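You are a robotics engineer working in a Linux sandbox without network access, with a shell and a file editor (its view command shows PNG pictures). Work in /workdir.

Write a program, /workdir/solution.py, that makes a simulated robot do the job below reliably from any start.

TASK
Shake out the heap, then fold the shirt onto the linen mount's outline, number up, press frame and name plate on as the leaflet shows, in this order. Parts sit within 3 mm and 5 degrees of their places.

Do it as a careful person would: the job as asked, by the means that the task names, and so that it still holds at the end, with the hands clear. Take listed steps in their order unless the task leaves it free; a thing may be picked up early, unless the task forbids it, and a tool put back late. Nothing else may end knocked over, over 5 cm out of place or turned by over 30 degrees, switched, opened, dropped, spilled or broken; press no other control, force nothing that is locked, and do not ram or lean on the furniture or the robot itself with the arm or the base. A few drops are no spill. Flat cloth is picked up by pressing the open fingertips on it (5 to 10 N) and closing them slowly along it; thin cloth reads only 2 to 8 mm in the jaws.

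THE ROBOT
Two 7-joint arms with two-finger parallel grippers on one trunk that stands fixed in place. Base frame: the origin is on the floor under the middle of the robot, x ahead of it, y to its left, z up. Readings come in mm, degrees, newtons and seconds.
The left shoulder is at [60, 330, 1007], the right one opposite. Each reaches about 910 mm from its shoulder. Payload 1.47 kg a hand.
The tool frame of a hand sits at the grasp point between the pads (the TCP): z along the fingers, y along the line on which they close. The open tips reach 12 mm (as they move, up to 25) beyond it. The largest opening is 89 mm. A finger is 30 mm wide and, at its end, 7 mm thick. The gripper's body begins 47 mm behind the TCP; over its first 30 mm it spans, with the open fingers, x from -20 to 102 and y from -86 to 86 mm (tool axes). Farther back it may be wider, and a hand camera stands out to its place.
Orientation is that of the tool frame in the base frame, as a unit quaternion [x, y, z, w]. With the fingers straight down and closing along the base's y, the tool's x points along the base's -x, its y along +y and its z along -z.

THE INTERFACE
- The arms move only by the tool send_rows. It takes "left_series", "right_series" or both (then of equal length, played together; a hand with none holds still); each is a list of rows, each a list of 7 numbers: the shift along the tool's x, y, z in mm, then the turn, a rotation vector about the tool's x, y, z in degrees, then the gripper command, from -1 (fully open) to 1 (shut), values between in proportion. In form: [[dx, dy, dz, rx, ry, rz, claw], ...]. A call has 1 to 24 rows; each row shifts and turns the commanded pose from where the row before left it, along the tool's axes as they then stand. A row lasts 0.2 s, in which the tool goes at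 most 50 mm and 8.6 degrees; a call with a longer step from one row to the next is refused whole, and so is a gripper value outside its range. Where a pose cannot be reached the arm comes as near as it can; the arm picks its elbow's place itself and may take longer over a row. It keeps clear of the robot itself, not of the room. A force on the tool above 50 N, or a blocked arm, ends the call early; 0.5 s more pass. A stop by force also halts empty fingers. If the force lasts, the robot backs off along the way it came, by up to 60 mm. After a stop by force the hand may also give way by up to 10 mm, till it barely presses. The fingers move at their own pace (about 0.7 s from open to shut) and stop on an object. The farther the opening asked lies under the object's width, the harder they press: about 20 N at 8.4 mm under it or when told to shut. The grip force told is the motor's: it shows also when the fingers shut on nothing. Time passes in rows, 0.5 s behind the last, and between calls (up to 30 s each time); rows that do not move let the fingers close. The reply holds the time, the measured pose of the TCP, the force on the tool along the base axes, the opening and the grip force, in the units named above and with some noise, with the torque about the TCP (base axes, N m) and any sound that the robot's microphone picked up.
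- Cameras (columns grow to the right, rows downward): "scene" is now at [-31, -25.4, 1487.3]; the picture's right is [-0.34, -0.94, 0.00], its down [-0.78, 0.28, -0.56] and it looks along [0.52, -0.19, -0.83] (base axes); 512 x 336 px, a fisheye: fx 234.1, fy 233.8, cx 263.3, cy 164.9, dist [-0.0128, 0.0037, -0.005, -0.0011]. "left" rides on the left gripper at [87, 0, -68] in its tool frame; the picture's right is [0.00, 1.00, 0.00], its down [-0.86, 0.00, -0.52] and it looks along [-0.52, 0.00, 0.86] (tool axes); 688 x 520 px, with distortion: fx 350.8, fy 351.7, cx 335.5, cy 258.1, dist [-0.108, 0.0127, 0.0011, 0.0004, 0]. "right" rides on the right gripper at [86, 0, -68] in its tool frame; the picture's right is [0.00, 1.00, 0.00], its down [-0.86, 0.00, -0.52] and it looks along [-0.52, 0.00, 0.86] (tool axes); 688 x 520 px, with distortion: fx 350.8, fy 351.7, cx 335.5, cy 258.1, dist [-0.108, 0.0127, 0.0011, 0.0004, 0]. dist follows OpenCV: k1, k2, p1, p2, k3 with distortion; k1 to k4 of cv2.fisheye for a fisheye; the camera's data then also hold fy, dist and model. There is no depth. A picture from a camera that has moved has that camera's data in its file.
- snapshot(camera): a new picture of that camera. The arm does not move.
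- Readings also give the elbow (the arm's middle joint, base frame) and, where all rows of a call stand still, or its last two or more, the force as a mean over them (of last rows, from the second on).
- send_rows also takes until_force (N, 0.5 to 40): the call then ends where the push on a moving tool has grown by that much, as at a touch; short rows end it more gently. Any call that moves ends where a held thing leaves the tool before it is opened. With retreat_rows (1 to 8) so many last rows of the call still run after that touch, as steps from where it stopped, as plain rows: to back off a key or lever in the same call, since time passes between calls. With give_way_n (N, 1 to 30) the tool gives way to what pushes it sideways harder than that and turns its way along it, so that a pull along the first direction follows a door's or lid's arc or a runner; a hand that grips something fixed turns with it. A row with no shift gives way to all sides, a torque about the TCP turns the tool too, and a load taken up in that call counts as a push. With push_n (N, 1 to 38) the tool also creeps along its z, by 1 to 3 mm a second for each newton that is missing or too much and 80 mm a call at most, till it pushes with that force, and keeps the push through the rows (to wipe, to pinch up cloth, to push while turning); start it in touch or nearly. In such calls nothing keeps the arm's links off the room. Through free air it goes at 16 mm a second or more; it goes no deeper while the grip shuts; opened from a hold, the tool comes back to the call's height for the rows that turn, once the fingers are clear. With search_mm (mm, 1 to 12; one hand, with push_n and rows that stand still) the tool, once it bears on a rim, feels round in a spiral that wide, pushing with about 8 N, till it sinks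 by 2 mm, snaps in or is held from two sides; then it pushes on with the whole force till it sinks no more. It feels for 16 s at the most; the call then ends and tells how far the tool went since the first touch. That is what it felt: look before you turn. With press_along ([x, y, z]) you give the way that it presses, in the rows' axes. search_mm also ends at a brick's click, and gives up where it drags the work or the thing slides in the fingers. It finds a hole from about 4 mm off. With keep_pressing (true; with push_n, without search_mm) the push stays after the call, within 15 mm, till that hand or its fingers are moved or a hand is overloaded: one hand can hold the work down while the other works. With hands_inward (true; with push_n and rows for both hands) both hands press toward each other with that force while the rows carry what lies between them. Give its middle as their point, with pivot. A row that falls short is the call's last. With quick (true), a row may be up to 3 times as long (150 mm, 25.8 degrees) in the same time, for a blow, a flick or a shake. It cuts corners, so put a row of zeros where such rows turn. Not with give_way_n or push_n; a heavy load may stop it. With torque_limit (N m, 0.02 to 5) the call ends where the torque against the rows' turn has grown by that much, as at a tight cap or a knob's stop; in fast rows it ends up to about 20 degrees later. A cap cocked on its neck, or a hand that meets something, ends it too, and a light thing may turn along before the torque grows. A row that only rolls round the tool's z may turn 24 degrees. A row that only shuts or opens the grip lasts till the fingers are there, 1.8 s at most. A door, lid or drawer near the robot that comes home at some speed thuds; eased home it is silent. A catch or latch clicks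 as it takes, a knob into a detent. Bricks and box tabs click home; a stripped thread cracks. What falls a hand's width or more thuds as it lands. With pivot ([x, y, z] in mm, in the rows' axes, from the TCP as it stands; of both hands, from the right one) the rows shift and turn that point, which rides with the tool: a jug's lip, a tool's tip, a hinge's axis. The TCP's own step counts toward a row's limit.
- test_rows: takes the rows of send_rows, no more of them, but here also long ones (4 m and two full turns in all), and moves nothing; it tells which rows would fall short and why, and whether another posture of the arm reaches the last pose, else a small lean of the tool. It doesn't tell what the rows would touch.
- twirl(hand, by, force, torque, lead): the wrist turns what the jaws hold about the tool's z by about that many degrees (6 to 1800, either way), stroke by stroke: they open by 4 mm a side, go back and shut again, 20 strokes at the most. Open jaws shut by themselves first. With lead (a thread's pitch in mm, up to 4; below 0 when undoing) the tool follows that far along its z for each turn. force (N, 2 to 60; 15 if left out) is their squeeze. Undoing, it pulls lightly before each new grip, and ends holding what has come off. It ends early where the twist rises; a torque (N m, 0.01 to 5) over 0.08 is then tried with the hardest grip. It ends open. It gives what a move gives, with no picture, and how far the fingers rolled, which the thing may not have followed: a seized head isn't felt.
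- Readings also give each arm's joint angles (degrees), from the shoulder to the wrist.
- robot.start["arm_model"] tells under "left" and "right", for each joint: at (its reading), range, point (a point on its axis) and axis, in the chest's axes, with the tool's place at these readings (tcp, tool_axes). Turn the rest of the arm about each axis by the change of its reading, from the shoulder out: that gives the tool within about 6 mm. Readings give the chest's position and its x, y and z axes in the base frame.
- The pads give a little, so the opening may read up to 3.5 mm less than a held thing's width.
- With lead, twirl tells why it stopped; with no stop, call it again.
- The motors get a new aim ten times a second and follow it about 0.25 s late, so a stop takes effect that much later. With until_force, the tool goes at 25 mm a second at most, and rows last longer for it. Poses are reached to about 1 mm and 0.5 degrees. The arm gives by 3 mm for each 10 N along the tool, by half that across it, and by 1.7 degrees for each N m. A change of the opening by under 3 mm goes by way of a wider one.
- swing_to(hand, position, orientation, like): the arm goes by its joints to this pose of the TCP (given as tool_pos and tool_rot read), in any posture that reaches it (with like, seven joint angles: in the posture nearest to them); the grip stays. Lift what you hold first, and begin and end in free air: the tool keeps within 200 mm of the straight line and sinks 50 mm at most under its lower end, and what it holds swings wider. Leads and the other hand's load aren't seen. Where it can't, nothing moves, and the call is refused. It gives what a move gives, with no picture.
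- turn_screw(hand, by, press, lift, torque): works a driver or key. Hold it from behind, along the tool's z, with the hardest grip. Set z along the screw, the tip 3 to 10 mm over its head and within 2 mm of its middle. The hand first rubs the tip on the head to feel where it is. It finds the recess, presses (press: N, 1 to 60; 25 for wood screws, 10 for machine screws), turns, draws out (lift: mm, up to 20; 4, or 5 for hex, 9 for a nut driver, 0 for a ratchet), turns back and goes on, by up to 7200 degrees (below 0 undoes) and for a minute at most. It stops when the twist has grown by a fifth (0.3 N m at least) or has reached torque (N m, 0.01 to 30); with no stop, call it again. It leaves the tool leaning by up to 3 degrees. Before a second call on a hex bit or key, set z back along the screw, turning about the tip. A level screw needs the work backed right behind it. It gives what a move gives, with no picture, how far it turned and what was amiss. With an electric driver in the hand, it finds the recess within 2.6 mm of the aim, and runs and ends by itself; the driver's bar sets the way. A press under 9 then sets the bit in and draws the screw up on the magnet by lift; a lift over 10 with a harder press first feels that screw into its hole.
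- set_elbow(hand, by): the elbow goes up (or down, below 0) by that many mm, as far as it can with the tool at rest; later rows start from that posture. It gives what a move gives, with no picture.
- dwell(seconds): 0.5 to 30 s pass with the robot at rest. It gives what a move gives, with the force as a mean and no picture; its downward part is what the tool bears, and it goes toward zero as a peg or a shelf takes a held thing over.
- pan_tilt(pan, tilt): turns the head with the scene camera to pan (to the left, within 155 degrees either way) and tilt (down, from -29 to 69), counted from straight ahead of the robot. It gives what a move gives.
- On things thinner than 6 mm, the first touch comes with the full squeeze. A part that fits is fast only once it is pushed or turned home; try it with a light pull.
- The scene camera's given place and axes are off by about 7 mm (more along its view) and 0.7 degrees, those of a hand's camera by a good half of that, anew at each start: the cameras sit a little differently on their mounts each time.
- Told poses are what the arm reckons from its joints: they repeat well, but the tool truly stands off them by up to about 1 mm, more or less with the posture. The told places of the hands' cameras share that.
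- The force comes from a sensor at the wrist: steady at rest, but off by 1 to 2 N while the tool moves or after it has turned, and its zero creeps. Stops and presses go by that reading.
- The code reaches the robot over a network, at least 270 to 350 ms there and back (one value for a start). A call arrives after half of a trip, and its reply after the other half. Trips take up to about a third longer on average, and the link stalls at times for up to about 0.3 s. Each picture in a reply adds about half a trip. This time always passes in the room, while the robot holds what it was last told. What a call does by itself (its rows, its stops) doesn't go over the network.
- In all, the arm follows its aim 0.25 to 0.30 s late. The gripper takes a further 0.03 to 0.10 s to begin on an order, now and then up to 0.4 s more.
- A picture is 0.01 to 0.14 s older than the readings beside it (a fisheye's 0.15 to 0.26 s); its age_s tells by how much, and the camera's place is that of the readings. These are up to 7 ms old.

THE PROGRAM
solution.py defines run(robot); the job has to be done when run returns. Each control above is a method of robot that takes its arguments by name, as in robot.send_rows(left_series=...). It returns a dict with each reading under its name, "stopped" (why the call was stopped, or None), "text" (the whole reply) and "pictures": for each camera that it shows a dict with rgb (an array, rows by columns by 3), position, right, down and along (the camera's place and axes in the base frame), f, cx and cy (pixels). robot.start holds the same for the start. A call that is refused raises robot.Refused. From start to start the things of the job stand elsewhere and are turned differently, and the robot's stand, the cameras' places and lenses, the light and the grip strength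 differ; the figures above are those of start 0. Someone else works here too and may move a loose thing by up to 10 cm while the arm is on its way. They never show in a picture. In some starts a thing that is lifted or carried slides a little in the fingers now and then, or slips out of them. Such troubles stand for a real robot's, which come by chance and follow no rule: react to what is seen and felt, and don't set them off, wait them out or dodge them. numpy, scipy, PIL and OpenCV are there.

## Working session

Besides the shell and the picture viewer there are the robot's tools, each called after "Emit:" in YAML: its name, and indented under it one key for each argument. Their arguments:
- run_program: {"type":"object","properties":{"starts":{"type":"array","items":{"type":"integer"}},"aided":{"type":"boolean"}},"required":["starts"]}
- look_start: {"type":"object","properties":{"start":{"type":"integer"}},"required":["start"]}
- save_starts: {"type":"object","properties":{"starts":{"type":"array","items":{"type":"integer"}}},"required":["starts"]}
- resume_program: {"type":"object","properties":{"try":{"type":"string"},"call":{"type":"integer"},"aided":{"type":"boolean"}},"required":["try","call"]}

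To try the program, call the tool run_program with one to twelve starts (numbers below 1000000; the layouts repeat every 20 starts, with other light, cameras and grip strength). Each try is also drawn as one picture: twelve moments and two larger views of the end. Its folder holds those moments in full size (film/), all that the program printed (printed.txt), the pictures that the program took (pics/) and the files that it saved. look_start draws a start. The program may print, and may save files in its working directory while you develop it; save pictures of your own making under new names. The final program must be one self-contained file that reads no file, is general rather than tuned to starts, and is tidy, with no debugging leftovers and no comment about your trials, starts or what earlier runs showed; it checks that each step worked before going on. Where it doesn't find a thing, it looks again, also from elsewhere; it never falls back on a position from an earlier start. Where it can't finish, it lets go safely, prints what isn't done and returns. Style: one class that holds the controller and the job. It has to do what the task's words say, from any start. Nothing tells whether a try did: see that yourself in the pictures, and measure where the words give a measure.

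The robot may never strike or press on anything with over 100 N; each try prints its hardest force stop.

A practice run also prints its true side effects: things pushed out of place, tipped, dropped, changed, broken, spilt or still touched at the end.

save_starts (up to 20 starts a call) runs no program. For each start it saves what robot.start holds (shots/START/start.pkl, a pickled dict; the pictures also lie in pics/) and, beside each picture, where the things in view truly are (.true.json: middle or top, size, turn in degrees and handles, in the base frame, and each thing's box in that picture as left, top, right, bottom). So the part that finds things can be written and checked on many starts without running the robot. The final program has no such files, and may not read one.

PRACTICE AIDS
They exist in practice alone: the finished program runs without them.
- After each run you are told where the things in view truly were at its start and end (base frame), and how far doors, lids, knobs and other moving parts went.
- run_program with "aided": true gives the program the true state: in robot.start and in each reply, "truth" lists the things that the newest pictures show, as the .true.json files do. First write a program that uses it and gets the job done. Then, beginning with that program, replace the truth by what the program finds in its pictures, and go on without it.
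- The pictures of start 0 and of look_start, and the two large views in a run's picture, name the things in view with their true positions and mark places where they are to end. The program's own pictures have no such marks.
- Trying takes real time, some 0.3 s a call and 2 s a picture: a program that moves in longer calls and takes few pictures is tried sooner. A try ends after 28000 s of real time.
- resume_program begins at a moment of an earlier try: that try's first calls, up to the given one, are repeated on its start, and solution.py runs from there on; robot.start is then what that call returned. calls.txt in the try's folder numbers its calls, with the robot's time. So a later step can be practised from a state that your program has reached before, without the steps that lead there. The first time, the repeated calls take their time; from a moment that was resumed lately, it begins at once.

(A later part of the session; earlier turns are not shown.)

View /tmp/b.png

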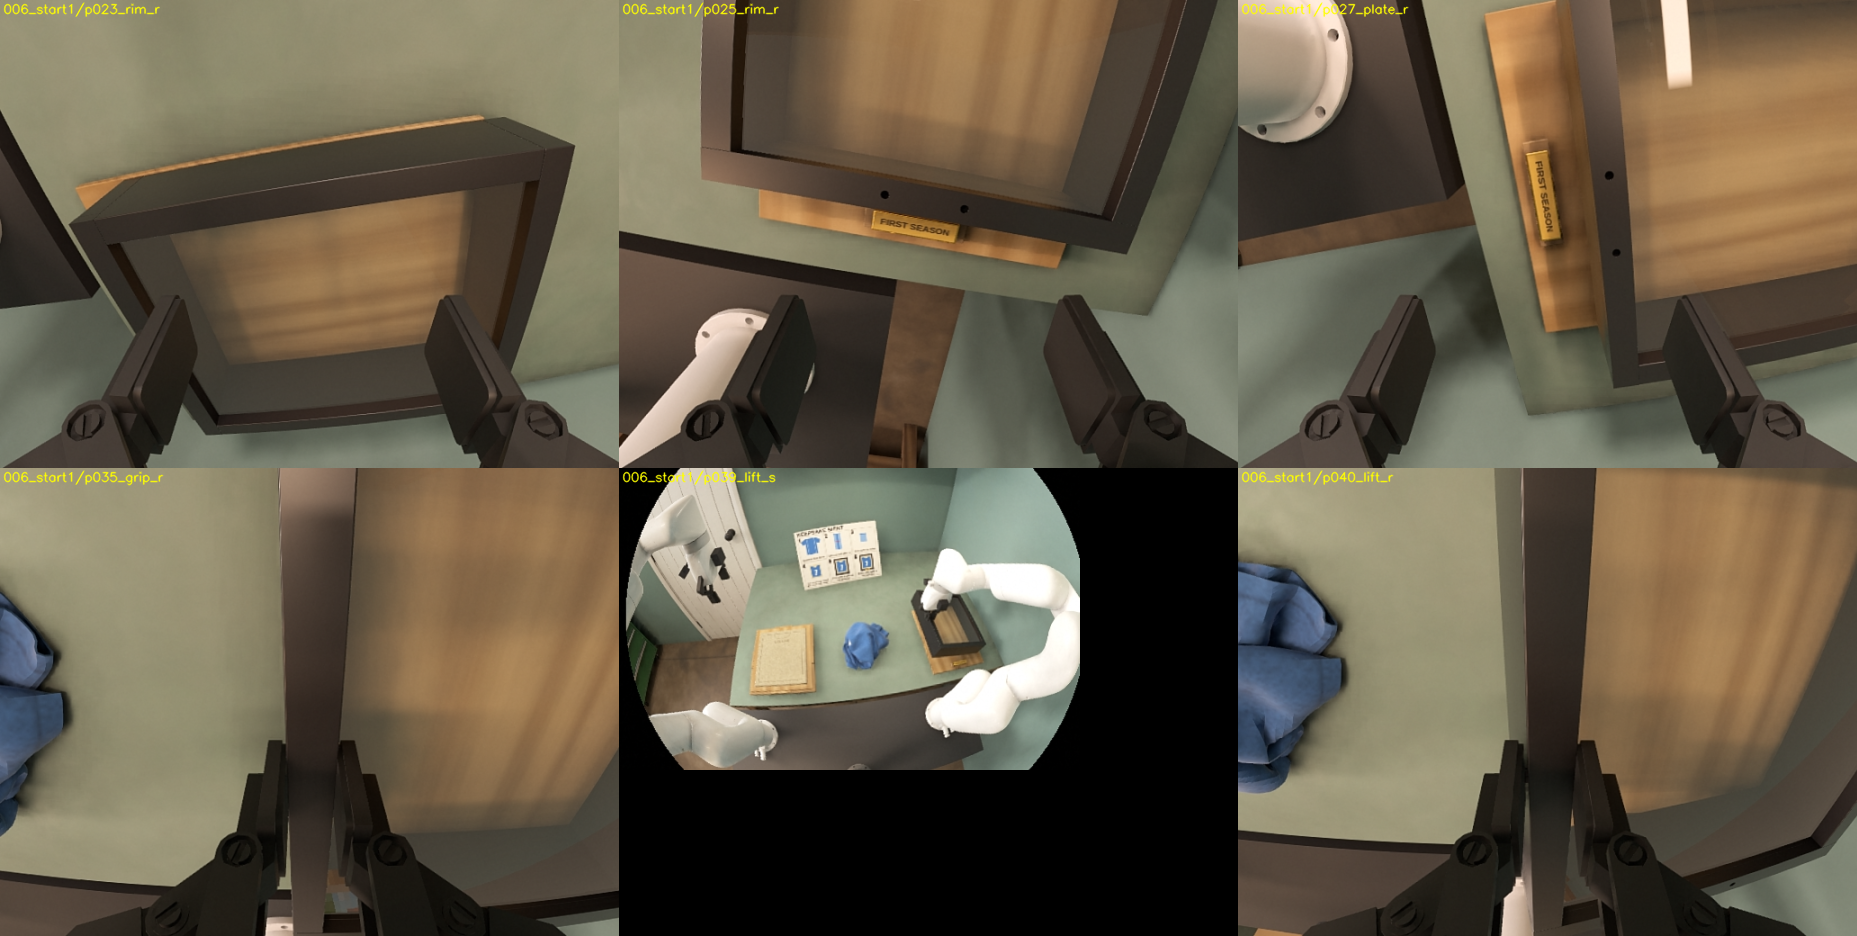

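```bash
cd /workdir; ls; ls dev runs; cat dev/base.py
```

```text
dev
pics
runs
shots
solution.py
start0
dev:
base.py
cam.py
e1.py
e2.py
e3.py
e4.py
e5.py
grid.py
kin.py

runs:
002_start0
003_start0
003_start2
004_start0
004_start1
004_start10
004_start2
004_start4
004_start9
005_start0
005_start1
005_start13
005_start16
005_start2
005_start5
005_start6
005_start9
006_start1
006_start16
006_start7
import numpy as np, cv2, pickle, time, os, re
from scipy.spatial.transform import Rotation as Rot

HANDS = ("left", "right")
SIDE = {"left": 1, "right": -1}
OTHER = {"left": "right", "right": "left"}
DOWN = np.diag([-1.0, 1.0, -1.0])
TABLE = 740.0
X, Y, Z = np.eye(3)

def rot(axis, deg):
    return Rot.from_euler(axis, deg, degrees=True).as_matrix()

def down(yaw=0.0, lean=0.0, toward=0.0):
    """fingers down, turned by yaw, then leaning so that they point toward that heading"""
    a = np.radians(toward)
    return Rot.from_rotvec(np.array([np.sin(a), -np.cos(a), 0]) * lean, degrees=True).as_matrix() @ rot("z", yaw) @ DOWN

def inward(h, lean=0.0, turn=0.0):
    return rot("z", turn) @ down(90 * SIDE[h], lean, -90 * SIDE[h])

def outward(h, lean=0.0, toward=-90.0, yaw=270.0):
    """mirrored for the right hand; toward -90 is inward, 0 is ahead"""
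    return down(yaw * SIDE[h], lean, toward * SIDE[h])

def quat(R): return [float(v) for v in Rot.from_matrix(R).as_quat()]

def claw_for(gap):
    return float(np.clip(1 - 2 * gap / 89.0, -1, 1))

class Base:
    def __init__(self, robot):
        self.robot = robot
        self.last = robot.start
        self.gap = {h: (0.0 if robot.start[h + "_finger_force"] > 5 else robot.start[h + "_finger_gap"]) for h in HANDS}
        self.aim = {h: (self.pos(h), self.ori(h)) for h in HANDS}
        self.t0 = time.time()
        self.k = 0
        m = re.search(r"start(\d+)", os.getcwd())
        self.sid = int(m.group(1)) if m else -1
        self.logf = open("log.txt", "a")
    def pos(self, h): return np.array(self.last[h + "_tool_pos"], float)
    def ori(self, h): return Rot.from_quat(self.last[h + "_tool_rot"]).as_matrix()
    def say(self, *a):
        print(*a, file=self.logf, flush=True)
    def call(self, name, **kw):
        r = getattr(self.robot, name)(**kw)
        self.k += 1
        if "left_tool_pos" in r: self.last = r
        return r
    def truth(self, name="blue team shirt"):
        for t in self.last.get("truth") or []:
            if t["name"] == name: return t
    def corners(self):
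        t = self.truth()
        return np.array(t["own_corners"] + [t["neck"]])
    def log(self, tag="", hands=HANDS):
        r = self.last
        s = f"#{self.k} {tag} t={r['clock']} real={time.time()-self.t0:.0f} stop={r['stopped']}"
        for h in hands:
            e = self.pos(h) - self.aim[h][0]
            s += f"\n     {h[0]} {np.round(self.pos(h)).astype(int).tolist()} e{np.round(e,1).tolist()} F{r[h+'_force']} g{r[h+'_finger_gap']}/{r[h+'_finger_force']:.0f} q{np.round(r[h+'_joint angles']).astype(int).tolist()}"
        extra = [l for l in r["text"].split("\n") if not re.match(r"(clock|left_|right_|chest|head|left joints|right joints)", l)]
        if extra: s += "\n     " + " | ".join(extra)
        self.say(s)
    def snap(self, cam, name=None):
        r = self.call("snapshot", camera=cam)
        pic = r["pictures"][cam]
        if name:
            name = f"p{self.k:03d}_{name}_{cam[0]}"
            pickle.dump({"pic": pic, "state": {k: v for k, v in r.items() if k not in ("pictures",)}}, open(name + ".pkl", "wb"))
            cv2.imwrite(name + ".png", np.asarray(pic["rgb"])[:, :, ::-1])
            t = self.truth()
            self.say("   pic", name, t and (np.array(t["own_corners"] + [t["neck"]]).astype(int).tolist(), t["lies_open"], {k: v for k, v in t.items() if k not in ("name","centre","corners","own_corners","neck","lies_open","box")}))
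        return pic
    def go(self, *legs, step=48.0, turn=8.3, tag=None, **kw):
        """legs: dicts {hand: (p, R, gap), "rows": n}; None keeps a value"""
        hands = [h for h in HANDS if any(h in leg for leg in legs)]
        series = {h: [] for h in hands}
        for leg in legs:
            n, lines = leg.get("rows", 1), {}
            for h in hands:
                p, R = self.aim[h]
                q, Q, g = (tuple(leg.get(h, ())) + (None,) * 3)[:3]
                q = p if q is None else np.array(q, float)
                rv = np.zeros(3) if Q is None else Rot.from_matrix(R.T @ Q).as_rotvec(degrees=True)
                n = max(n, int(np.ceil(np.linalg.norm(q - p) / leg.get("step", step) - 1e-6)), int(np.ceil(np.linalg.norm(rv) / leg.get("turn", turn) - 1e-6)))
                lines[h] = (q - p, rv, self.gap[h] if g is None else g)
            for h, (d, rv, g) in lines.items():
                p, R = self.aim[h]
                for k in range(n):
                    gk = self.gap[h] + (g - self.gap[h]) * (k + 1) / n if leg.get("ramp") else g
                    series[h].append([*map(float, R.T @ d / n), *map(float, rv / n), claw_for(gk)])
                    R = R @ Rot.from_rotvec(rv / n, degrees=True).as_matrix()
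                self.aim[h], self.gap[h] = (p + d, R), g
        total = len(series[hands[0]])
        for i in range(0, total, 24):
            part = {h + "_series": s[i:i + 24] for h, s in series.items()}
            a = np.array(sum(part.values(), []))
            quick = np.linalg.norm(a[:, :3], axis=1).max() > 49.9 or np.linalg.norm(a[:, 3:6], axis=1).max() > 8.55
            r = self.call("send_rows", **part, **({"quick": True} if quick else {}), **kw)
            if r["stopped"]: break
        if tag: self.log(tag, hands)
        m = re.search(r"short by ([0-9.]+) mm", r["text"])
        if m and float(m.group(1)) > 25 and r["clock"]: 
            self.log("ABORT", hands); raise SystemExit
        for h in hands:
            p, R = self.aim[h]
            if r["stopped"] or kw or np.linalg.norm(p - self.pos(h)) > 4 or Rot.from_matrix(R.T @ self.ori(h)).magnitude() > 0.035:
                self.aim[h] = (self.pos(h), self.ori(h))
        return r
    def swing(self, h, p, R, like=None):
        r = self.call("swing_to", hand=h, position=[float(v) for v in p], orientation=quat(R), **({"like": like} if like else {}))
        self.aim[h] = (np.array(p, float), R)
        self.log("swing", [h])
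FAST = dict(step=100.0, turn=20.0)
```

```bash
cd /workdir; cat dev/e4.py; cat dev/cam.py; cat dev/kin.py; cat dev/grid.py
```

```text
PARK = {h: ([400, 330 * SIDE[h], 1150], outward(h)) for h in HANDS}
class E(Base):
    def pinch(self, pts, gap=60, z=TABLE, push=6, rows=5, pre=()):
        self.go(*pre, {h: ([*p[:2], z + 90], R, gap) for h, (p, R) in pts.items()} | FAST, {h: ([*p[:2], z + 29], R) for h, (p, R) in pts.items()}, tag="over")
        self.go({h: () for h in pts} | dict(rows=2), {h: (None, None, 0) for h in pts} | dict(rows=rows, ramp=True), dict(rows=1), push_n=push, tag="pinch")
    def shake_legs(self, P, d, times=2):
        legs = []
        for k in range(times):
            legs += [{h: (P[h] + d,) for h in P} | dict(step=149), {h: (P[h],) for h in P} | dict(step=149)]
        return legs
    def stretch(self, force=3, most=60):
        self.go({h: (self.aim[h][0] + SIDE[h] * Y * most,) for h in HANDS} | dict(step=10), until_force=force, tag="stretch")
        self.say("span", self.pos("left") - self.pos("right"))
    def hang(self, h, y0, pre=()):
        o = OTHER[h]; s = SIDE[h]
        p = np.array([420, y0 - s * 30, 1360.0]); p[1] = s * max(s * p[1], -110)
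        self.go(*pre, {h: (p, outward(h, 45, -60)), o: ([400, y0 - s * 400, 1050], outward(o), 60), "step": 80, "turn": 15}, *self.shake_legs({h: p}, -Z * 130), dict(rows=2), tag="hang")
        self.snap("scene", "hang"); self.snap(o, "hang")
        c = self.corners(); L = p[2] - c[:4, 2].min()
        self.say("length", L, np.argmin(c[:4, 2]))
        self.go({h: ([420, y0 - s * 60, TABLE + L + 10], outward(h, 35, -60)), "step": 70}, {h: ([420, y0 + s * 140, TABLE + L - 150], outward(h, 20))}, tag="tail")
        self.snap("scene", "tail"); self.snap(o, "tail")
        c = self.corners(); k = np.argmin(c[:4, 1] * s + c[:4, 2])
        self.pinch({o: (c[k] + Y * s * 18, outward(o))})
        return L
    def spread(self, d, y0, z=1170, x=400):
        P = {h: np.array([x, y0 + SIDE[h] * d / 2, z]) for h in HANDS}
        low = min(HANDS, key=lambda h: self.aim[h][0][2])
        self.go({low: (self.aim[low][0] + Z * 120,), "step": 60}, {h: (P[h], outward(h, 20)) for h in HANDS} | dict(step=70), tag="spread")
        return P

def run(robot):
    b = E(robot)
    for h in HANDS: b.swing(h, *PARK[h], like=[10, -20, 0, 110, 0, 90, 95])
    b.call("pan_tilt", pan=-8, tilt=52)
    b.snap("scene", "start")
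    c = b.corners(); cen = np.array(b.truth()["centre"]); y0 = b.truth("linen mount")["centre"][1] - 350
    v = b.sid % 3
    if v == 0:
        h = "right"
        s = c[2:4][np.argmin(c[2:4, 1])]
        d = cen - s; d[2] = 0; d /= np.linalg.norm(d)
        b.pinch({h: (s + d * 12, outward(h))})
    elif v == 1:
        h = "left"
        b.go({h: ([*cen[:2], 900], outward(h), 40)} | FAST, {h: ([*cen[:2], 815],)}, {h: (None, None, 0), "rows": 3}, tag="top")
    else:
        h = "right"
        b.pinch({h: (cen + [-20, -60, 0], outward(h))}, z=TABLE + 10, push=3)
    pre = [{h: (b.aim[h][0] + Z * 200,), "step": 70}]
    for k in range(3):
        L = b.hang(h, y0, pre)
        o = OTHER[h]
        if L > 480: break
        pre = [{o: (b.aim[o][0] + Z * 150,), "step": 60}, {h: (None, None, 60), "rows": 2}, {h: (b.aim[h][0] + Y * SIDE[h] * 80 + Z * 30,), "step": 90}]
        h = o
    P = b.spread(L - 70, y0)
    b.stretch()
    b.snap("scene", "diag")
    P = {h: b.aim[h][0] for h in HANDS}
    b.go(*b.shake_legs(P, Z * 120), dict(rows=2), tag="shake")
    b.snap("scene", "diag")
    c = b.corners()
    near = {h: int(np.argmin(np.linalg.norm(c[:4] - P[h], axis=1))) for h in HANDS}
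    b.say("held", near)
    a = min(HANDS, key=lambda h: near[h]); o = OTHER[a]
    D = 5 - near[o]; drop = P[a][2] - c[D, 2]
    b.go({h: ([330, P[h][1], TABLE + drop + 15],) for h in HANDS}, {h: ([550, P[h][1], TABLE + drop - 170],) for h in HANDS}, tag="lay")
    b.snap("scene", "dtail")
    b.go({a: (None, None, 60), "rows": 2}, {a: (b.aim[a][0] + [0, SIDE[a] * 60, 80],)}, tag="open")
    b.snap("scene", "dtail"); b.snap(a, "dtail")
    c = b.corners()
    b.pinch({a: (c[D] + [15, 0, 0], outward(a, yaw=200))})
    P = b.spread(430, y0, z=1230)
    b.stretch()
    b.snap("scene", "sleeves")
    P = {h: b.aim[h][0] - SIDE[h] * Y * 5 for h in HANDS}
    b.go(*b.shake_legs(P, Z * 120), dict(rows=2), tag="shake")
    b.snap("scene", "sleeves")
    b.go({h: ([260, P[h][1], 1150],) for h in HANDS}, {h: ([680, P[h][1], 780], outward(h, 25, -30)) for h in HANDS}, tag="lay")
    b.go({h: (None, None, 45) for h in HANDS} | dict(rows=2), {h: (b.aim[h][0] + [0, SIDE[h] * 20, 70],) for h in HANDS}, PARK | FAST, tag="open")
    b.snap("scene", "laid")
    b.go({"left": ([480, y0 + 180, 1180], outward("left", 10, 90))} | FAST, tag="top")
    b.snap("left", "laid")
import numpy as np, cv2, pickle, glob
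class View:
    def __init__(s, pic):
        s.rgb = np.asarray(pic["rgb"]); s.p = np.array(pic["position"], float)
        A = np.array([pic["right"], pic["down"], pic["along"]], float)
        u, _, v = np.linalg.svd(A); s.A = u @ v
        s.K = np.array([[pic["f"], 0, pic["cx"]], [0, pic["fy"], pic["cy"]], [0, 0, 1.0]])
        s.d = np.array(pic["dist"], float); s.fish = pic["model"] == "fisheye"
    def project(s, P):
        c = (np.asarray(P, float) - s.p) @ s.A.T
        z = np.maximum(c[..., 2], 1e-6); x, y = c[..., 0] / z, c[..., 1] / z
        r2 = x * x + y * y; d = s.d
        if s.fish:
            r = np.sqrt(r2) + 1e-12; t = np.arctan(r); t2 = t * t
            k = t * (1 + t2 * (d[0] + t2 * (d[1] + t2 * (d[2] + t2 * d[3])))) / r
            u, v = x * k, y * k
        else:
            k = 1 + r2 * (d[0] + r2 * (d[1] + r2 * d[4]))
            u = x * k + 2 * d[2] * x * y + d[3] * (r2 + 2 * x * x); v = y * k + d[2] * (r2 + 2 * y * y) + 2 * d[3] * x * y
        return np.stack([u * s.K[0, 0] + s.K[0, 2], v * s.K[1, 1] + s.K[1, 2]], -1)
    def top(s, x1, y1, nx, ny, z, res=1.0, img=None):
        xs, ys = np.meshgrid(x1 - np.arange(int(nx / res)) * res, y1 - np.arange(int(ny / res)) * res, indexing="ij")
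        m = np.clip(s.project(np.stack([xs, ys, np.full_like(xs, z)], -1)), -1e4, 1e4).astype(np.float32)
        return cv2.remap(s.rgb if img is None else img, m[..., 0], m[..., 1], cv2.INTER_CUBIC)
def load(pat):
    d = pickle.load(open(sorted(glob.glob(pat))[-1], "rb")); return View(d["pic"]), d.get("state")
def shirt(st):
    for t in st.get("truth") or []:
        if t["name"] == "blue team shirt": return np.array(t["own_corners"] + [t["neck"]])
import numpy as np, pickle
from scipy.spatial.transform import Rotation as Rot
class Kin:
    def __init__(self, start, h):
        m = start["arm_model"][h]
        self.c = np.array(start["chest position"]); A = np.array(start["chest axes"]).T
        self.at = np.array(m["at"]); self.rng = np.array(m["range"])
        self.pt = np.array(m["point"]) @ A.T + self.c; self.ax = np.array(m["axis"]) @ A.T
        self.ax /= np.linalg.norm(self.ax, axis=1)[:, None]
        self.tcp = A @ m["tcp"] + self.c; self.R = A @ np.array(m["tool_axes"]).T
    def fk(self, q, full=False):
        Rs = Rot.from_rotvec(self.ax * np.radians(q - self.at)[:, None]).as_matrix()
        R, t = np.eye(3), np.zeros(3); P, A = [], []
        for i in range(7):
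            P.append(R @ self.pt[i] + t); A.append(R @ self.ax[i])
            t = t + R @ (self.pt[i] - Rs[i] @ self.pt[i]); R = R @ Rs[i]
        p, Q = R @ self.tcp + t, R @ self.R
        return (p, Q, np.array(P), np.array(A)) if full else (p, Q)
    def ik(self, p, Q, q0, iters=60, rest=None):
        q = np.array(q0, float)
        for k in range(iters):
            a, B, P, A = self.fk(q, True)
            e = np.r_[(p - a) / 300, Rot.from_matrix(Q @ B.T).as_rotvec()]
            if np.abs(e).max() < 1e-3 and k > 3: break
            J = np.vstack([np.cross(A, a - P).T / 300, A.T])
            Ji = J.T @ np.linalg.inv(J @ J.T + 2e-3 * np.eye(6))
            dq = Ji @ e
            if rest is not None and k < iters - 15:
                dq += (np.eye(7) - Ji @ J) @ np.radians(rest - q) * 0.1
            dq *= min(1, 0.3 / max(np.abs(dq).max(), 1e-9))
            q = np.clip(q + np.degrees(dq), self.rng[:, 0] + 1, self.rng[:, 1] - 1)
        a, B = self.fk(q)
        return q, np.linalg.norm(p - a), np.degrees(Rot.from_matrix(Q @ B.T).magnitude())
import sys, cv2, numpy as np, glob, os
# usage: grid.py out cols scale files...
out, cols, sc = sys.argv[1], int(sys.argv[2]), float(sys.argv[3])
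ims=[]
for f in sys.argv[4:]:
    flip = f.endswith('@')
    f=f.rstrip('@')
    im=cv2.imread(f)
    if im is None: continue
    if flip: im=im[::-1,::-1].copy()
    im=cv2.resize(im,None,fx=sc,fy=sc,interpolation=cv2.INTER_AREA if sc<1 else cv2.INTER_CUBIC)
    p=f.split('/')
    cv2.putText(im,(p[-2][:14]+'/' if len(p)>1 else '')+p[-1][:-4],(3,13),0,0.42,(0,255,255),1,cv2.LINE_AA)
    ims.append(im)
H=max(i.shape[0] for i in ims);W=max(i.shape[1] for i in ims)
rows=-(-len(ims)//cols)
g=np.zeros((rows*H,cols*W,3),np.uint8)
for k,i in enumerate(ims):
    g[k//cols*H:k//cols*H+i.shape[0],k%cols*W:k%cols*W+i.shape[1]]=i
cv2.imwrite(out,g)
```

```bash
cd /workdir; ls runs/005_start0 runs/005_start1 runs/002_start0 runs/006_start1; cat runs/005_start0/log.txt | cut -c1-260
```

```text
runs/002_start0:
calls.txt
film
film.png
frame1.pkl
frame1.png
frame2.pkl
frame2.png
frame3.pkl
frame3.png
heap1.pkl
heap1.png
leaflet1.pkl
leaflet1.png
leaflet2.pkl
leaflet2.png
mount1.pkl
mount1.png
mount2.pkl
mount2.png
mount3.pkl
mount3.png
pics
printed.txt
scene1.pkl
scene1.png
solution.py

runs/005_start0:
calls.txt
film
film.png
log.txt
p004_start_s.pkl
p004_start_s.png
p008_hang_s.pkl
p008_hang_s.png
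p009_hang_l.pkl
p009_hang_l.png
p011_tail_s.pkl
p011_tail_s.png
p012_tail_l.pkl
p012_tail_l.png
p016_hang_s.pkl
p016_hang_s.png
p017_hang_r.pkl
p017_hang_r.png
p019_tail_s.pkl
p019_tail_s.png
p020_tail_r.pkl
p020_tail_r.png
p024_hang_s.pkl
p024_hang_s.png
p025_hang_l.pkl
p025_hang_l.png
p027_tail_s.pkl
p027_tail_s.png
p028_tail_l.pkl
p028_tail_l.png
p033_diag_s.pkl
p033_diag_s.png
p035_diag_s.pkl
p035_diag_s.png
p037_dtail_s.pkl
p037_dtail_s.png
p039_dtail_s.pkl
p039_dtail_s.png
p040_dtail_r.pkl
p040_dtail_r.png
p045_sleeves_s.pkl
p045_sleeves_s.png
p047_sleeves_s.pkl
p047_sleeves_s.png
p050_laid_s.pkl
p050_laid_s.png
p052_laid_l.pkl
p052_laid_l.png
pics
printed.txt
solution.py

runs/005_start1:
calls.txt
film
film.png
log.txt
p004_start_s.pkl
p004_start_s.png
p007_hang_s.pkl
p007_hang_s.png
p008_hang_r.pkl
p008_hang_r.png
p010_tail_s.pkl
p010_tail_s.png
p011_tail_r.pkl
p011_tail_r.png
p015_hang_s.pkl
p015_hang_s.png
p016_hang_l.pkl
p016_hang_l.png
p018_tail_s.pkl
p018_tail_s.png
p019_tail_l.pkl
p019_tail_l.png
p024_diag_s.pkl
p024_diag_s.png
p026_diag_s.pkl
p026_diag_s.png
p028_dtail_s.pkl
p028_dtail_s.png
p030_dtail_s.pkl
p030_dtail_s.png
p031_dtail_l.pkl
p031_dtail_l.png
p036_sleeves_s.pkl
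p036_sleeves_s.png
p038_sleeves_s.pkl
p038_sleeves_s.png
p041_laid_s.pkl
p041_laid_s.png
p043_laid_l.pkl
p043_laid_l.png
pics
printed.txt
solution.py

runs/006_start1:
calls.txt
film
film.png
log.txt
p004_start_s.pkl
p004_start_s.png
p006_mount_l.pkl
p006_mount_l.png
p008_mount_l.pkl
p008_mount_l.png
p010_mount_l.pkl
p010_mount_l.png
p012_mount_l.pkl
p012_mount_l.png
p015_frame_r.pkl
p015_frame_r.png
p017_frame_r.pkl
p017_frame_r.png
p019_frame_r.pkl
p019_frame_r.png
p021_frame_r.pkl
p021_frame_r.png
p023_rim_r.pkl
p023_rim_r.png
p025_rim_r.pkl
p025_rim_r.png
p027_plate_r.pkl
p027_plate_r.png
p035_grip_r.pkl
p035_grip_r.png
p039_lift_s.pkl
p039_lift_s.png
p040_lift_r.pkl
p040_lift_r.png
p042_down_r.pkl
p042_down_r.png
pics
printed.txt
solution.py
#1 swing t=5.5 real=5 stop=None
     l [400, 330, 1150] e[0.3, -0.2, 0.3] F[-0.7, -0.6, -0.1] g89.0/0 q[4, -24, -3, 110, -1, 94, 91]
#2 swing t=8.4 real=9 stop=None
     r [400, -330, 1150] e[-0.3, 0.0, 0.0] F[0.2, 0.2, -0.5] g89.0/0 q[5, -24, -4, 110, -1, 94, 92]
   pic p004_start_s ([[329, -101, 742], [383, -95, 741], [435, -195, 741], [339, -18, 741], [484, -119, 744]], 0.2, {'top_z': 838.0})
#5 over t=12.6 real=22 stop=None
     r [432, -183, 770] e[0.9, 0.7, 0.5] F[0.3, 0.4, 0.3] g60.2/0 q[10, 10, 11, 144, -4, 27, 114]
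#6 pinch t=16.5 real=192 stop=None
     r [431, -183, 770] e[0.4, 0.8, 0.5] F[-1.8, 0.6, 6.8] g7.7/11 q[10, 10, 11, 144, -4, 27, 115]
#7 hang t=20.6 real=259 stop=None
     l [400, 299, 1050] e[0.0, -0.1, 0.0] F[-0.5, -0.3, 0.1] g60.2/0 q[6, -27, -1, 129, 0, 78, 96]
     r [420, -72, 1358] e[0.3, -1.4, -1.6] F[0.3, 0.1, -1.1] g7.0/10 q[14, -22, 5, 92, 30, 75, 112]
   pic p008_hang_s ([[454, -10, 1196], [445, -21, 1261], [427, -70, 1345], [382, -114, 981], [465, -2, 1161]], 0.11, {'top_z': 1370.0})
   pic p009_hang_l ([[454, -10, 1196], [445, -21, 1261], [427, -70, 1345], [382, -114, 981], [465, -2, 1161]], 0.11, {'top_z': 1370.0})
length 379.0 3
#10 tail t=24.5 real=307 stop=None
     r [420, -242, 966] e[-0.4, -1.2, -2.5] F[0.3, 0.6, -0.8] g7.0/10 q[7, -21, -4, 140, 22, 61, 83]
   pic p011_tail_s ([[435, -183, 797], [429, -195, 857], [421, -243, 951], [367, -63, 741], [454, -176, 762]], 0.16, {'top_z': 972.0})
   pic p012_tail_l ([[435, -183, 797], [429, -195, 857], [421, -243, 951], [367, -63, 741], [454, -176, 762]], 0.16, {'top_z': 972.0})
#13 over t=27.9 real=347 stop=None
     l [366, -82, 769] e[-0.5, -0.8, -0.3] F[-0.4, -0.6, 0.4] g60.2/0 q[31, 28, 23, 118, -17, 37, 155]
#14 pinch t=31.6 real=401 stop=None
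     l [367, -83, 770] e[0.3, -1.7, 0.5] F[-0.9, -1.7, 5.1] g8.3/12 q[31, 28, 23, 118, -17, 37, 156]
#15 hang t=36.8 real=576 stop=None
     l [423, -110, 1357] e[3.1, 0.2, -3.2] F[-0.5, -0.2, -0.2] g8.3/12 q[21, -2, 25, 74, 12, 65, 135]
     r [400, -502, 1047] e[-0.5, -1.5, -2.9] F[0.2, 0.4, -0.5] g59.5/0 q[-6, -20, -18, 123, -6, 76, 69]
   pic p016_hang_s ([[520, -144, 1087], [362, -97, 932], [459, -110, 1028], [435, -114, 1327], [498, -141, 1270]], 0.12, {'top_z': 1367.0})
   pic p017_hang_r ([[520, -144, 1087], [362, -97, 932], [459, -110, 1028], [435, -114, 1327], [498, -141, 1270]], 0.12, {'top_z': 1367.0})
length 428.0 1
#18 tail t=40.5 real=663 stop=None
     l [418, 39, 1018] e[-1.7, 0.4, -0.4] F[-0.8, -0.4, 0.1] g8.3/12 q[16, -12, 14, 125, 24, 58, 110]
   pic p019_tail_s ([[509, 20, 742], [366, -184, 742], [463, -93, 743], [418, 45, 985], [472, 35, 912]], 0.21, {'top_z': 1020.0})
   pic p020_tail_r ([[509, 20, 742], [366, -184, 742], [463, -93, 743], [418, 45, 985], [472, 35, 912]], 0.21, {'top_z': 1020.0})
#21 over t=43.7 real=724 stop=None
     r [365, -166, 768] e[-0.7, 0.2, -1.2] F[-0.1, 0.4, 1.6] g60.2/1 q[11, 2, 17, 154, -1, 24, 119]
#22 pinch t=51.8 real=886 stop=None
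     r [367, -166, 770] e[0.6, -0.4, 1.0] F[-1.2, 0.5, 6.9] g6.4/9 q[11, 2, 17, 154, -1, 24, 119]
#23 hang t=56.8 real=942 stop=None
     l [398, 298, 1049] e[-1.9, -0.6, -1.0] F[-0.5, -0.2, 0.1] g60.5/0 q[2, -27, 2, 129, 1, 78, 94]
     r [419, -70, 1358] e[-1.2, 0.5, -2.4] F[0.7, -0.4, -1.3] g6.1/8 q[17, -23, 4, 92, 28, 74, 113]
   pic p024_hang_s ([[511, -32, 1095], [440, -78, 1329], [443, -87, 1045], [336, -49, 877], [463, -78, 937]], 0.11, {'top_z': 1355.0})
   pic p025_hang_l ([[511, -32, 1095], [440, -78, 1329], [443, -87, 1045], [336, -49, 877], [463, -78, 937]], 0.11, {'top_z': 1355.0})
length 483.0 3
#26 tail t=60.2 real=965 stop=None
     r [418, -241, 1070] e[-1.5, 0.0, -2.7] F[0.4, 0.2, -1.0] g5.1/20 q[11, -24, -7, 126, 17, 77, 91]
   pic p027_tail_s ([[513, -162, 811], [429, -258, 1041], [418, -282, 751], [342, -28, 741], [458, -80, 742]], 0.26, {'top_z': 1067.0})
   pic p028_tail_l ([[513, -162, 811], [429, -258, 1041], [418, -282, 751], [342, -28, 741], [458, -80, 742]], 0.26, {'top_z': 1067.0})
#29 over t=63.7 real=987 stop=None
     l [342, -47, 768] e[-0.4, -0.9, -0.9] F[-0.4, -0.3, 0.2] g60.5/0 q[25, 22, 28, 128, -18, 34, 157]
#30 pinch t=72.1 real=1058 stop=None
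     l [343, -49, 768] e[1.4, -2.6, -0.7] F[1.1, -1.1, 5.8] g6.1/7 q[25, 22, 27, 128, -19, 32, 157]
#31 spread t=74.5 real=1082 stop=None
     l [401, 104, 1167] e[1.3, -1.8, -3.3] F[-0.2, -0.4, 0.1] g4.8/20 q[10, -19, 10, 106, 22, 86, 109]
     r [398, -307, 1167] e[-1.8, 0.8, -2.6] F[0.5, 0.5, -1.0] g5.1/20 q[8, -24, -13, 109, 14, 96, 88]
#32 stretch t=77.1 real=1105 stop=stopped in row 5 (left hand): the force on the tool changed by as much as was asked; the commanded pose now lies on the row's line, as far along as the tool got
     l [401, 138, 1166] e[1.1, -27.9, -4.0] F[0.2, -2.5, -0.5] g4.8/20 q[8, -21, 7, 108, 22, 88, 105]
     r [398, -343, 1168] e[-1.7, 24.9, -2.2] F[0.1, 2.5, -0.2] g5.1/20 q[8, -23, -18, 107, 13, 98, 84]
     stopped in row 5 (left hand): the force on the tool changed by as much as was asked; the commanded pose now lies on the row's line, as far along as the tool got
span [  2.8 480.2  -1.8]
   pic p033_diag_s ([[421, -122, 984], [409, -359, 1138], [403, -228, 891], [401, 151, 1133], [392, 12, 957]], 0.13, {'top_z': 1166.0})
#34 shake t=80.2 real=1133 stop=None
     l [402, 138, 1167] e[0.5, 0.4, 1.0] F[-0.2, -2.5, -0.5] g4.8/20 q[8, -21, 8, 108, 22, 88, 105]
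     r [398, -342, 1167] e[0.2, 0.1, -1.0] F[0.0, 2.4, -0.1] g5.1/20 q[8, -23, -18, 107, 13, 98, 84]
   pic p035_diag_s ([[417, -122, 983], [410, -359, 1137], [402, -228, 890], [401, 151, 1134], [401, 12, 956]], 0.13, {'top_z': 1167.0})
held {'left': 3, 'right': 1}
#36 lay t=83.6 real=1181 stop=None
     l [550, 139, 849] e[-0.4, 1.1, 1.4] F[0.2, -2.7, 0.0] g4.8/20 q[6, 17, 10, 119, 24, 42, 88]
     r [551, -343, 852] e[1.2, -0.1, 4.3] F[-2.7, 2.1, 9.7] g5.1/19 q[10, 16, -20, 118, 31, 54, 60]
   pic p037_dtail_s ([[469, -127, 742], [560, -364, 826], [339, -222, 746], [549, 151, 817], [418, 19, 742]], 0.49, {'top_z': 850.0})
#38 open t=87.2 real=1232 stop=None
     r [550, -402, 928] e[-1.4, 0.3, -3.7] F[0.3, 0.2, -0.3] g60.2/0 q[6, 12, -24, 110, 26, 67, 60]
   pic p039_dtail_s ([[470, -117, 742], [551, -301, 742], [352, -221, 745], [549, 152, 816], [410, 29, 742]], 0.51, {'top_z': 849.0})
   pic p040_dtail_r ([[470, -117, 742], [551, -301, 742], [352, -221, 745], [549, 152, 816], [410, 29, 742]], 0.51, {'top_z': 849.0})
#41 over t=90.4 real=1267 stop=None
     r [366, -220, 766] e[-1.3, 0.5, -3.4] F[-0.1, 0.4, 0.1] g60.2/0 q[24, -1, -4, 159, 0, 22, 39]
#42 pinch t=94.7 real=1321 stop=None
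     r [369, -219, 767] e[1.9, 1.6, -2.3] F[0.2, 2.1, 7.3] g3.8/20 q[24, -1, -4, 158, 0, 22, 40]
#43 spread t=97.7 real=1368 stop=None
     l [401, 115, 1230] e[0.8, 0.8, -0.5] F[0.7, -1.2, -0.6] g4.8/20 q[7, -16, 10, 93, 22, 96, 111]
     r [399, -315, 1226] e[-1.0, 0.7, -4.0] F[0.5, 1.5, -0.7] g3.8/20 q[6, -19, -14, 94, 16, 106, 88]
#44 stretch t=99.5 real=1390 stop=stopped in row 2 (left hand): the force on the tool changed by as much as was asked; the commanded pose now lies on the row's line, as far along as the tool got
     l [400, 126, 1231] e[-0.3, -48.5, 0.9] F[0.0, -3.1, -0.3] g4.8/20 q[7, -17, 9, 94, 22, 96, 109]
     r [399, -326, 1226] e[0.1, 49.5, 0.3] F[0.1, 3.0, 0.0] g3.8/20 q[6, -18, -15, 93, 16, 107, 86]
     stopped in row 2 (left hand): the force on the tool changed by as much as was asked; the commanded pose now lies on the row's line, as far along as the tool got
span [  0.6 451.3   4.6]
   pic p045_sleeves_s ([[412, 38, 942], [413, -250, 917], [398, -306, 1218], [399, 137, 1198], [380, -94, 1122]], 0.14, {'top_z': 1232.0})
#46 shake t=103.4 real=1437 stop=None
     l [401, 121, 1231] e[1.1, 0.5, -0.1] F[-0.2, -2.0, -0.3] g4.8/20 q[6, -16, 10, 93, 22, 96, 110]
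     r [399, -321, 1226] e[-0.1, 0.0, 0.0] F[0.1, 1.9, 0.0] g3.8/19 q[6, -19, -14, 94, 16, 107, 87]
   pic p047_sleeves_s ([[410, 44, 938], [407, -248, 912], [398, -302, 1218], [400, 133, 1198], [378, -94, 1116]], 0.14, {'top_z': 1232.0})
#48 lay t=108.0 real=1490 stop=None
     l [678, 120, 780] e[-1.9, -0.3, 0.0] F[-0.1, -3.5, -0.1] g4.8/20 q[8, 38, 10, 107, 0, 12, 105]
     r [679, -324, 781] e[-0.7, -2.9, 0.7] F[0.0, 3.4, 0.6] g3.8/20 q[5, 34, -5, 110, 46, 20, 50]
#49 open t=111.8 real=1515 stop=None
     l [402, 331, 1150] e[2.5, 0.9, -0.3] F[-0.1, -0.2, -0.2] g44.8/0 q[-6, -24, 5, 110, 1, 94, 88]
     r [400, -331, 1150] e[-0.5, -1.3, 0.1] F[0.0, 0.0, -0.1] g44.5/0 q[16, -25, -11, 110, -5, 94, 96]
   pic p050_laid_s ([[462, 31, 742], [435, -269, 748], [673, -351, 752], [685, 103, 749], [610, -124, 746]], 0.65, {'top_z': 768.0})
#51 top t=114.7 real=1520 stop=None
     l [481, 82, 1179] e[0.9, 3.2, -0.8] F[0.1, -0.1, -0.3] g44.8/0 q[11, 16, 32, 63, -17, 110, 128]
   pic p052_laid_l ([[462, 31, 742], [435, -269, 748], [673, -351, 752], [685, 103, 749], [610, -124, 746]], 0.65, {'top_z': 768.0})
```

View /workdir/start0/pics/000_scene.png

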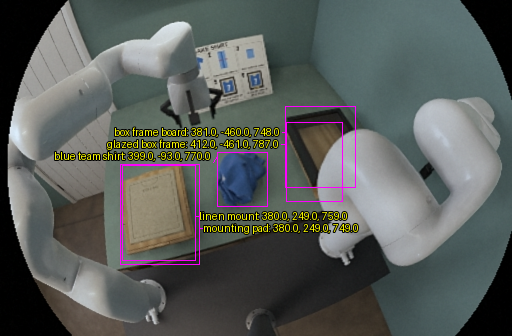

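```bash
cd /workdir; python3 dev/grid.py /tmp/a.png 2 1 runs/002_start0/leaflet1.png runs/002_start0/leaflet2.png runs/002_start0/mount1.png runs/002_start0/frame1.png; python3 dev/grid.py /tmp/b.png 4 0.7 runs/005_start*/p*laid_l.png;  python3 dev/grid.py /tmp/c.png 4 0.9 runs/005_start*/p*laid_s.png
```

```text
(no output)
```

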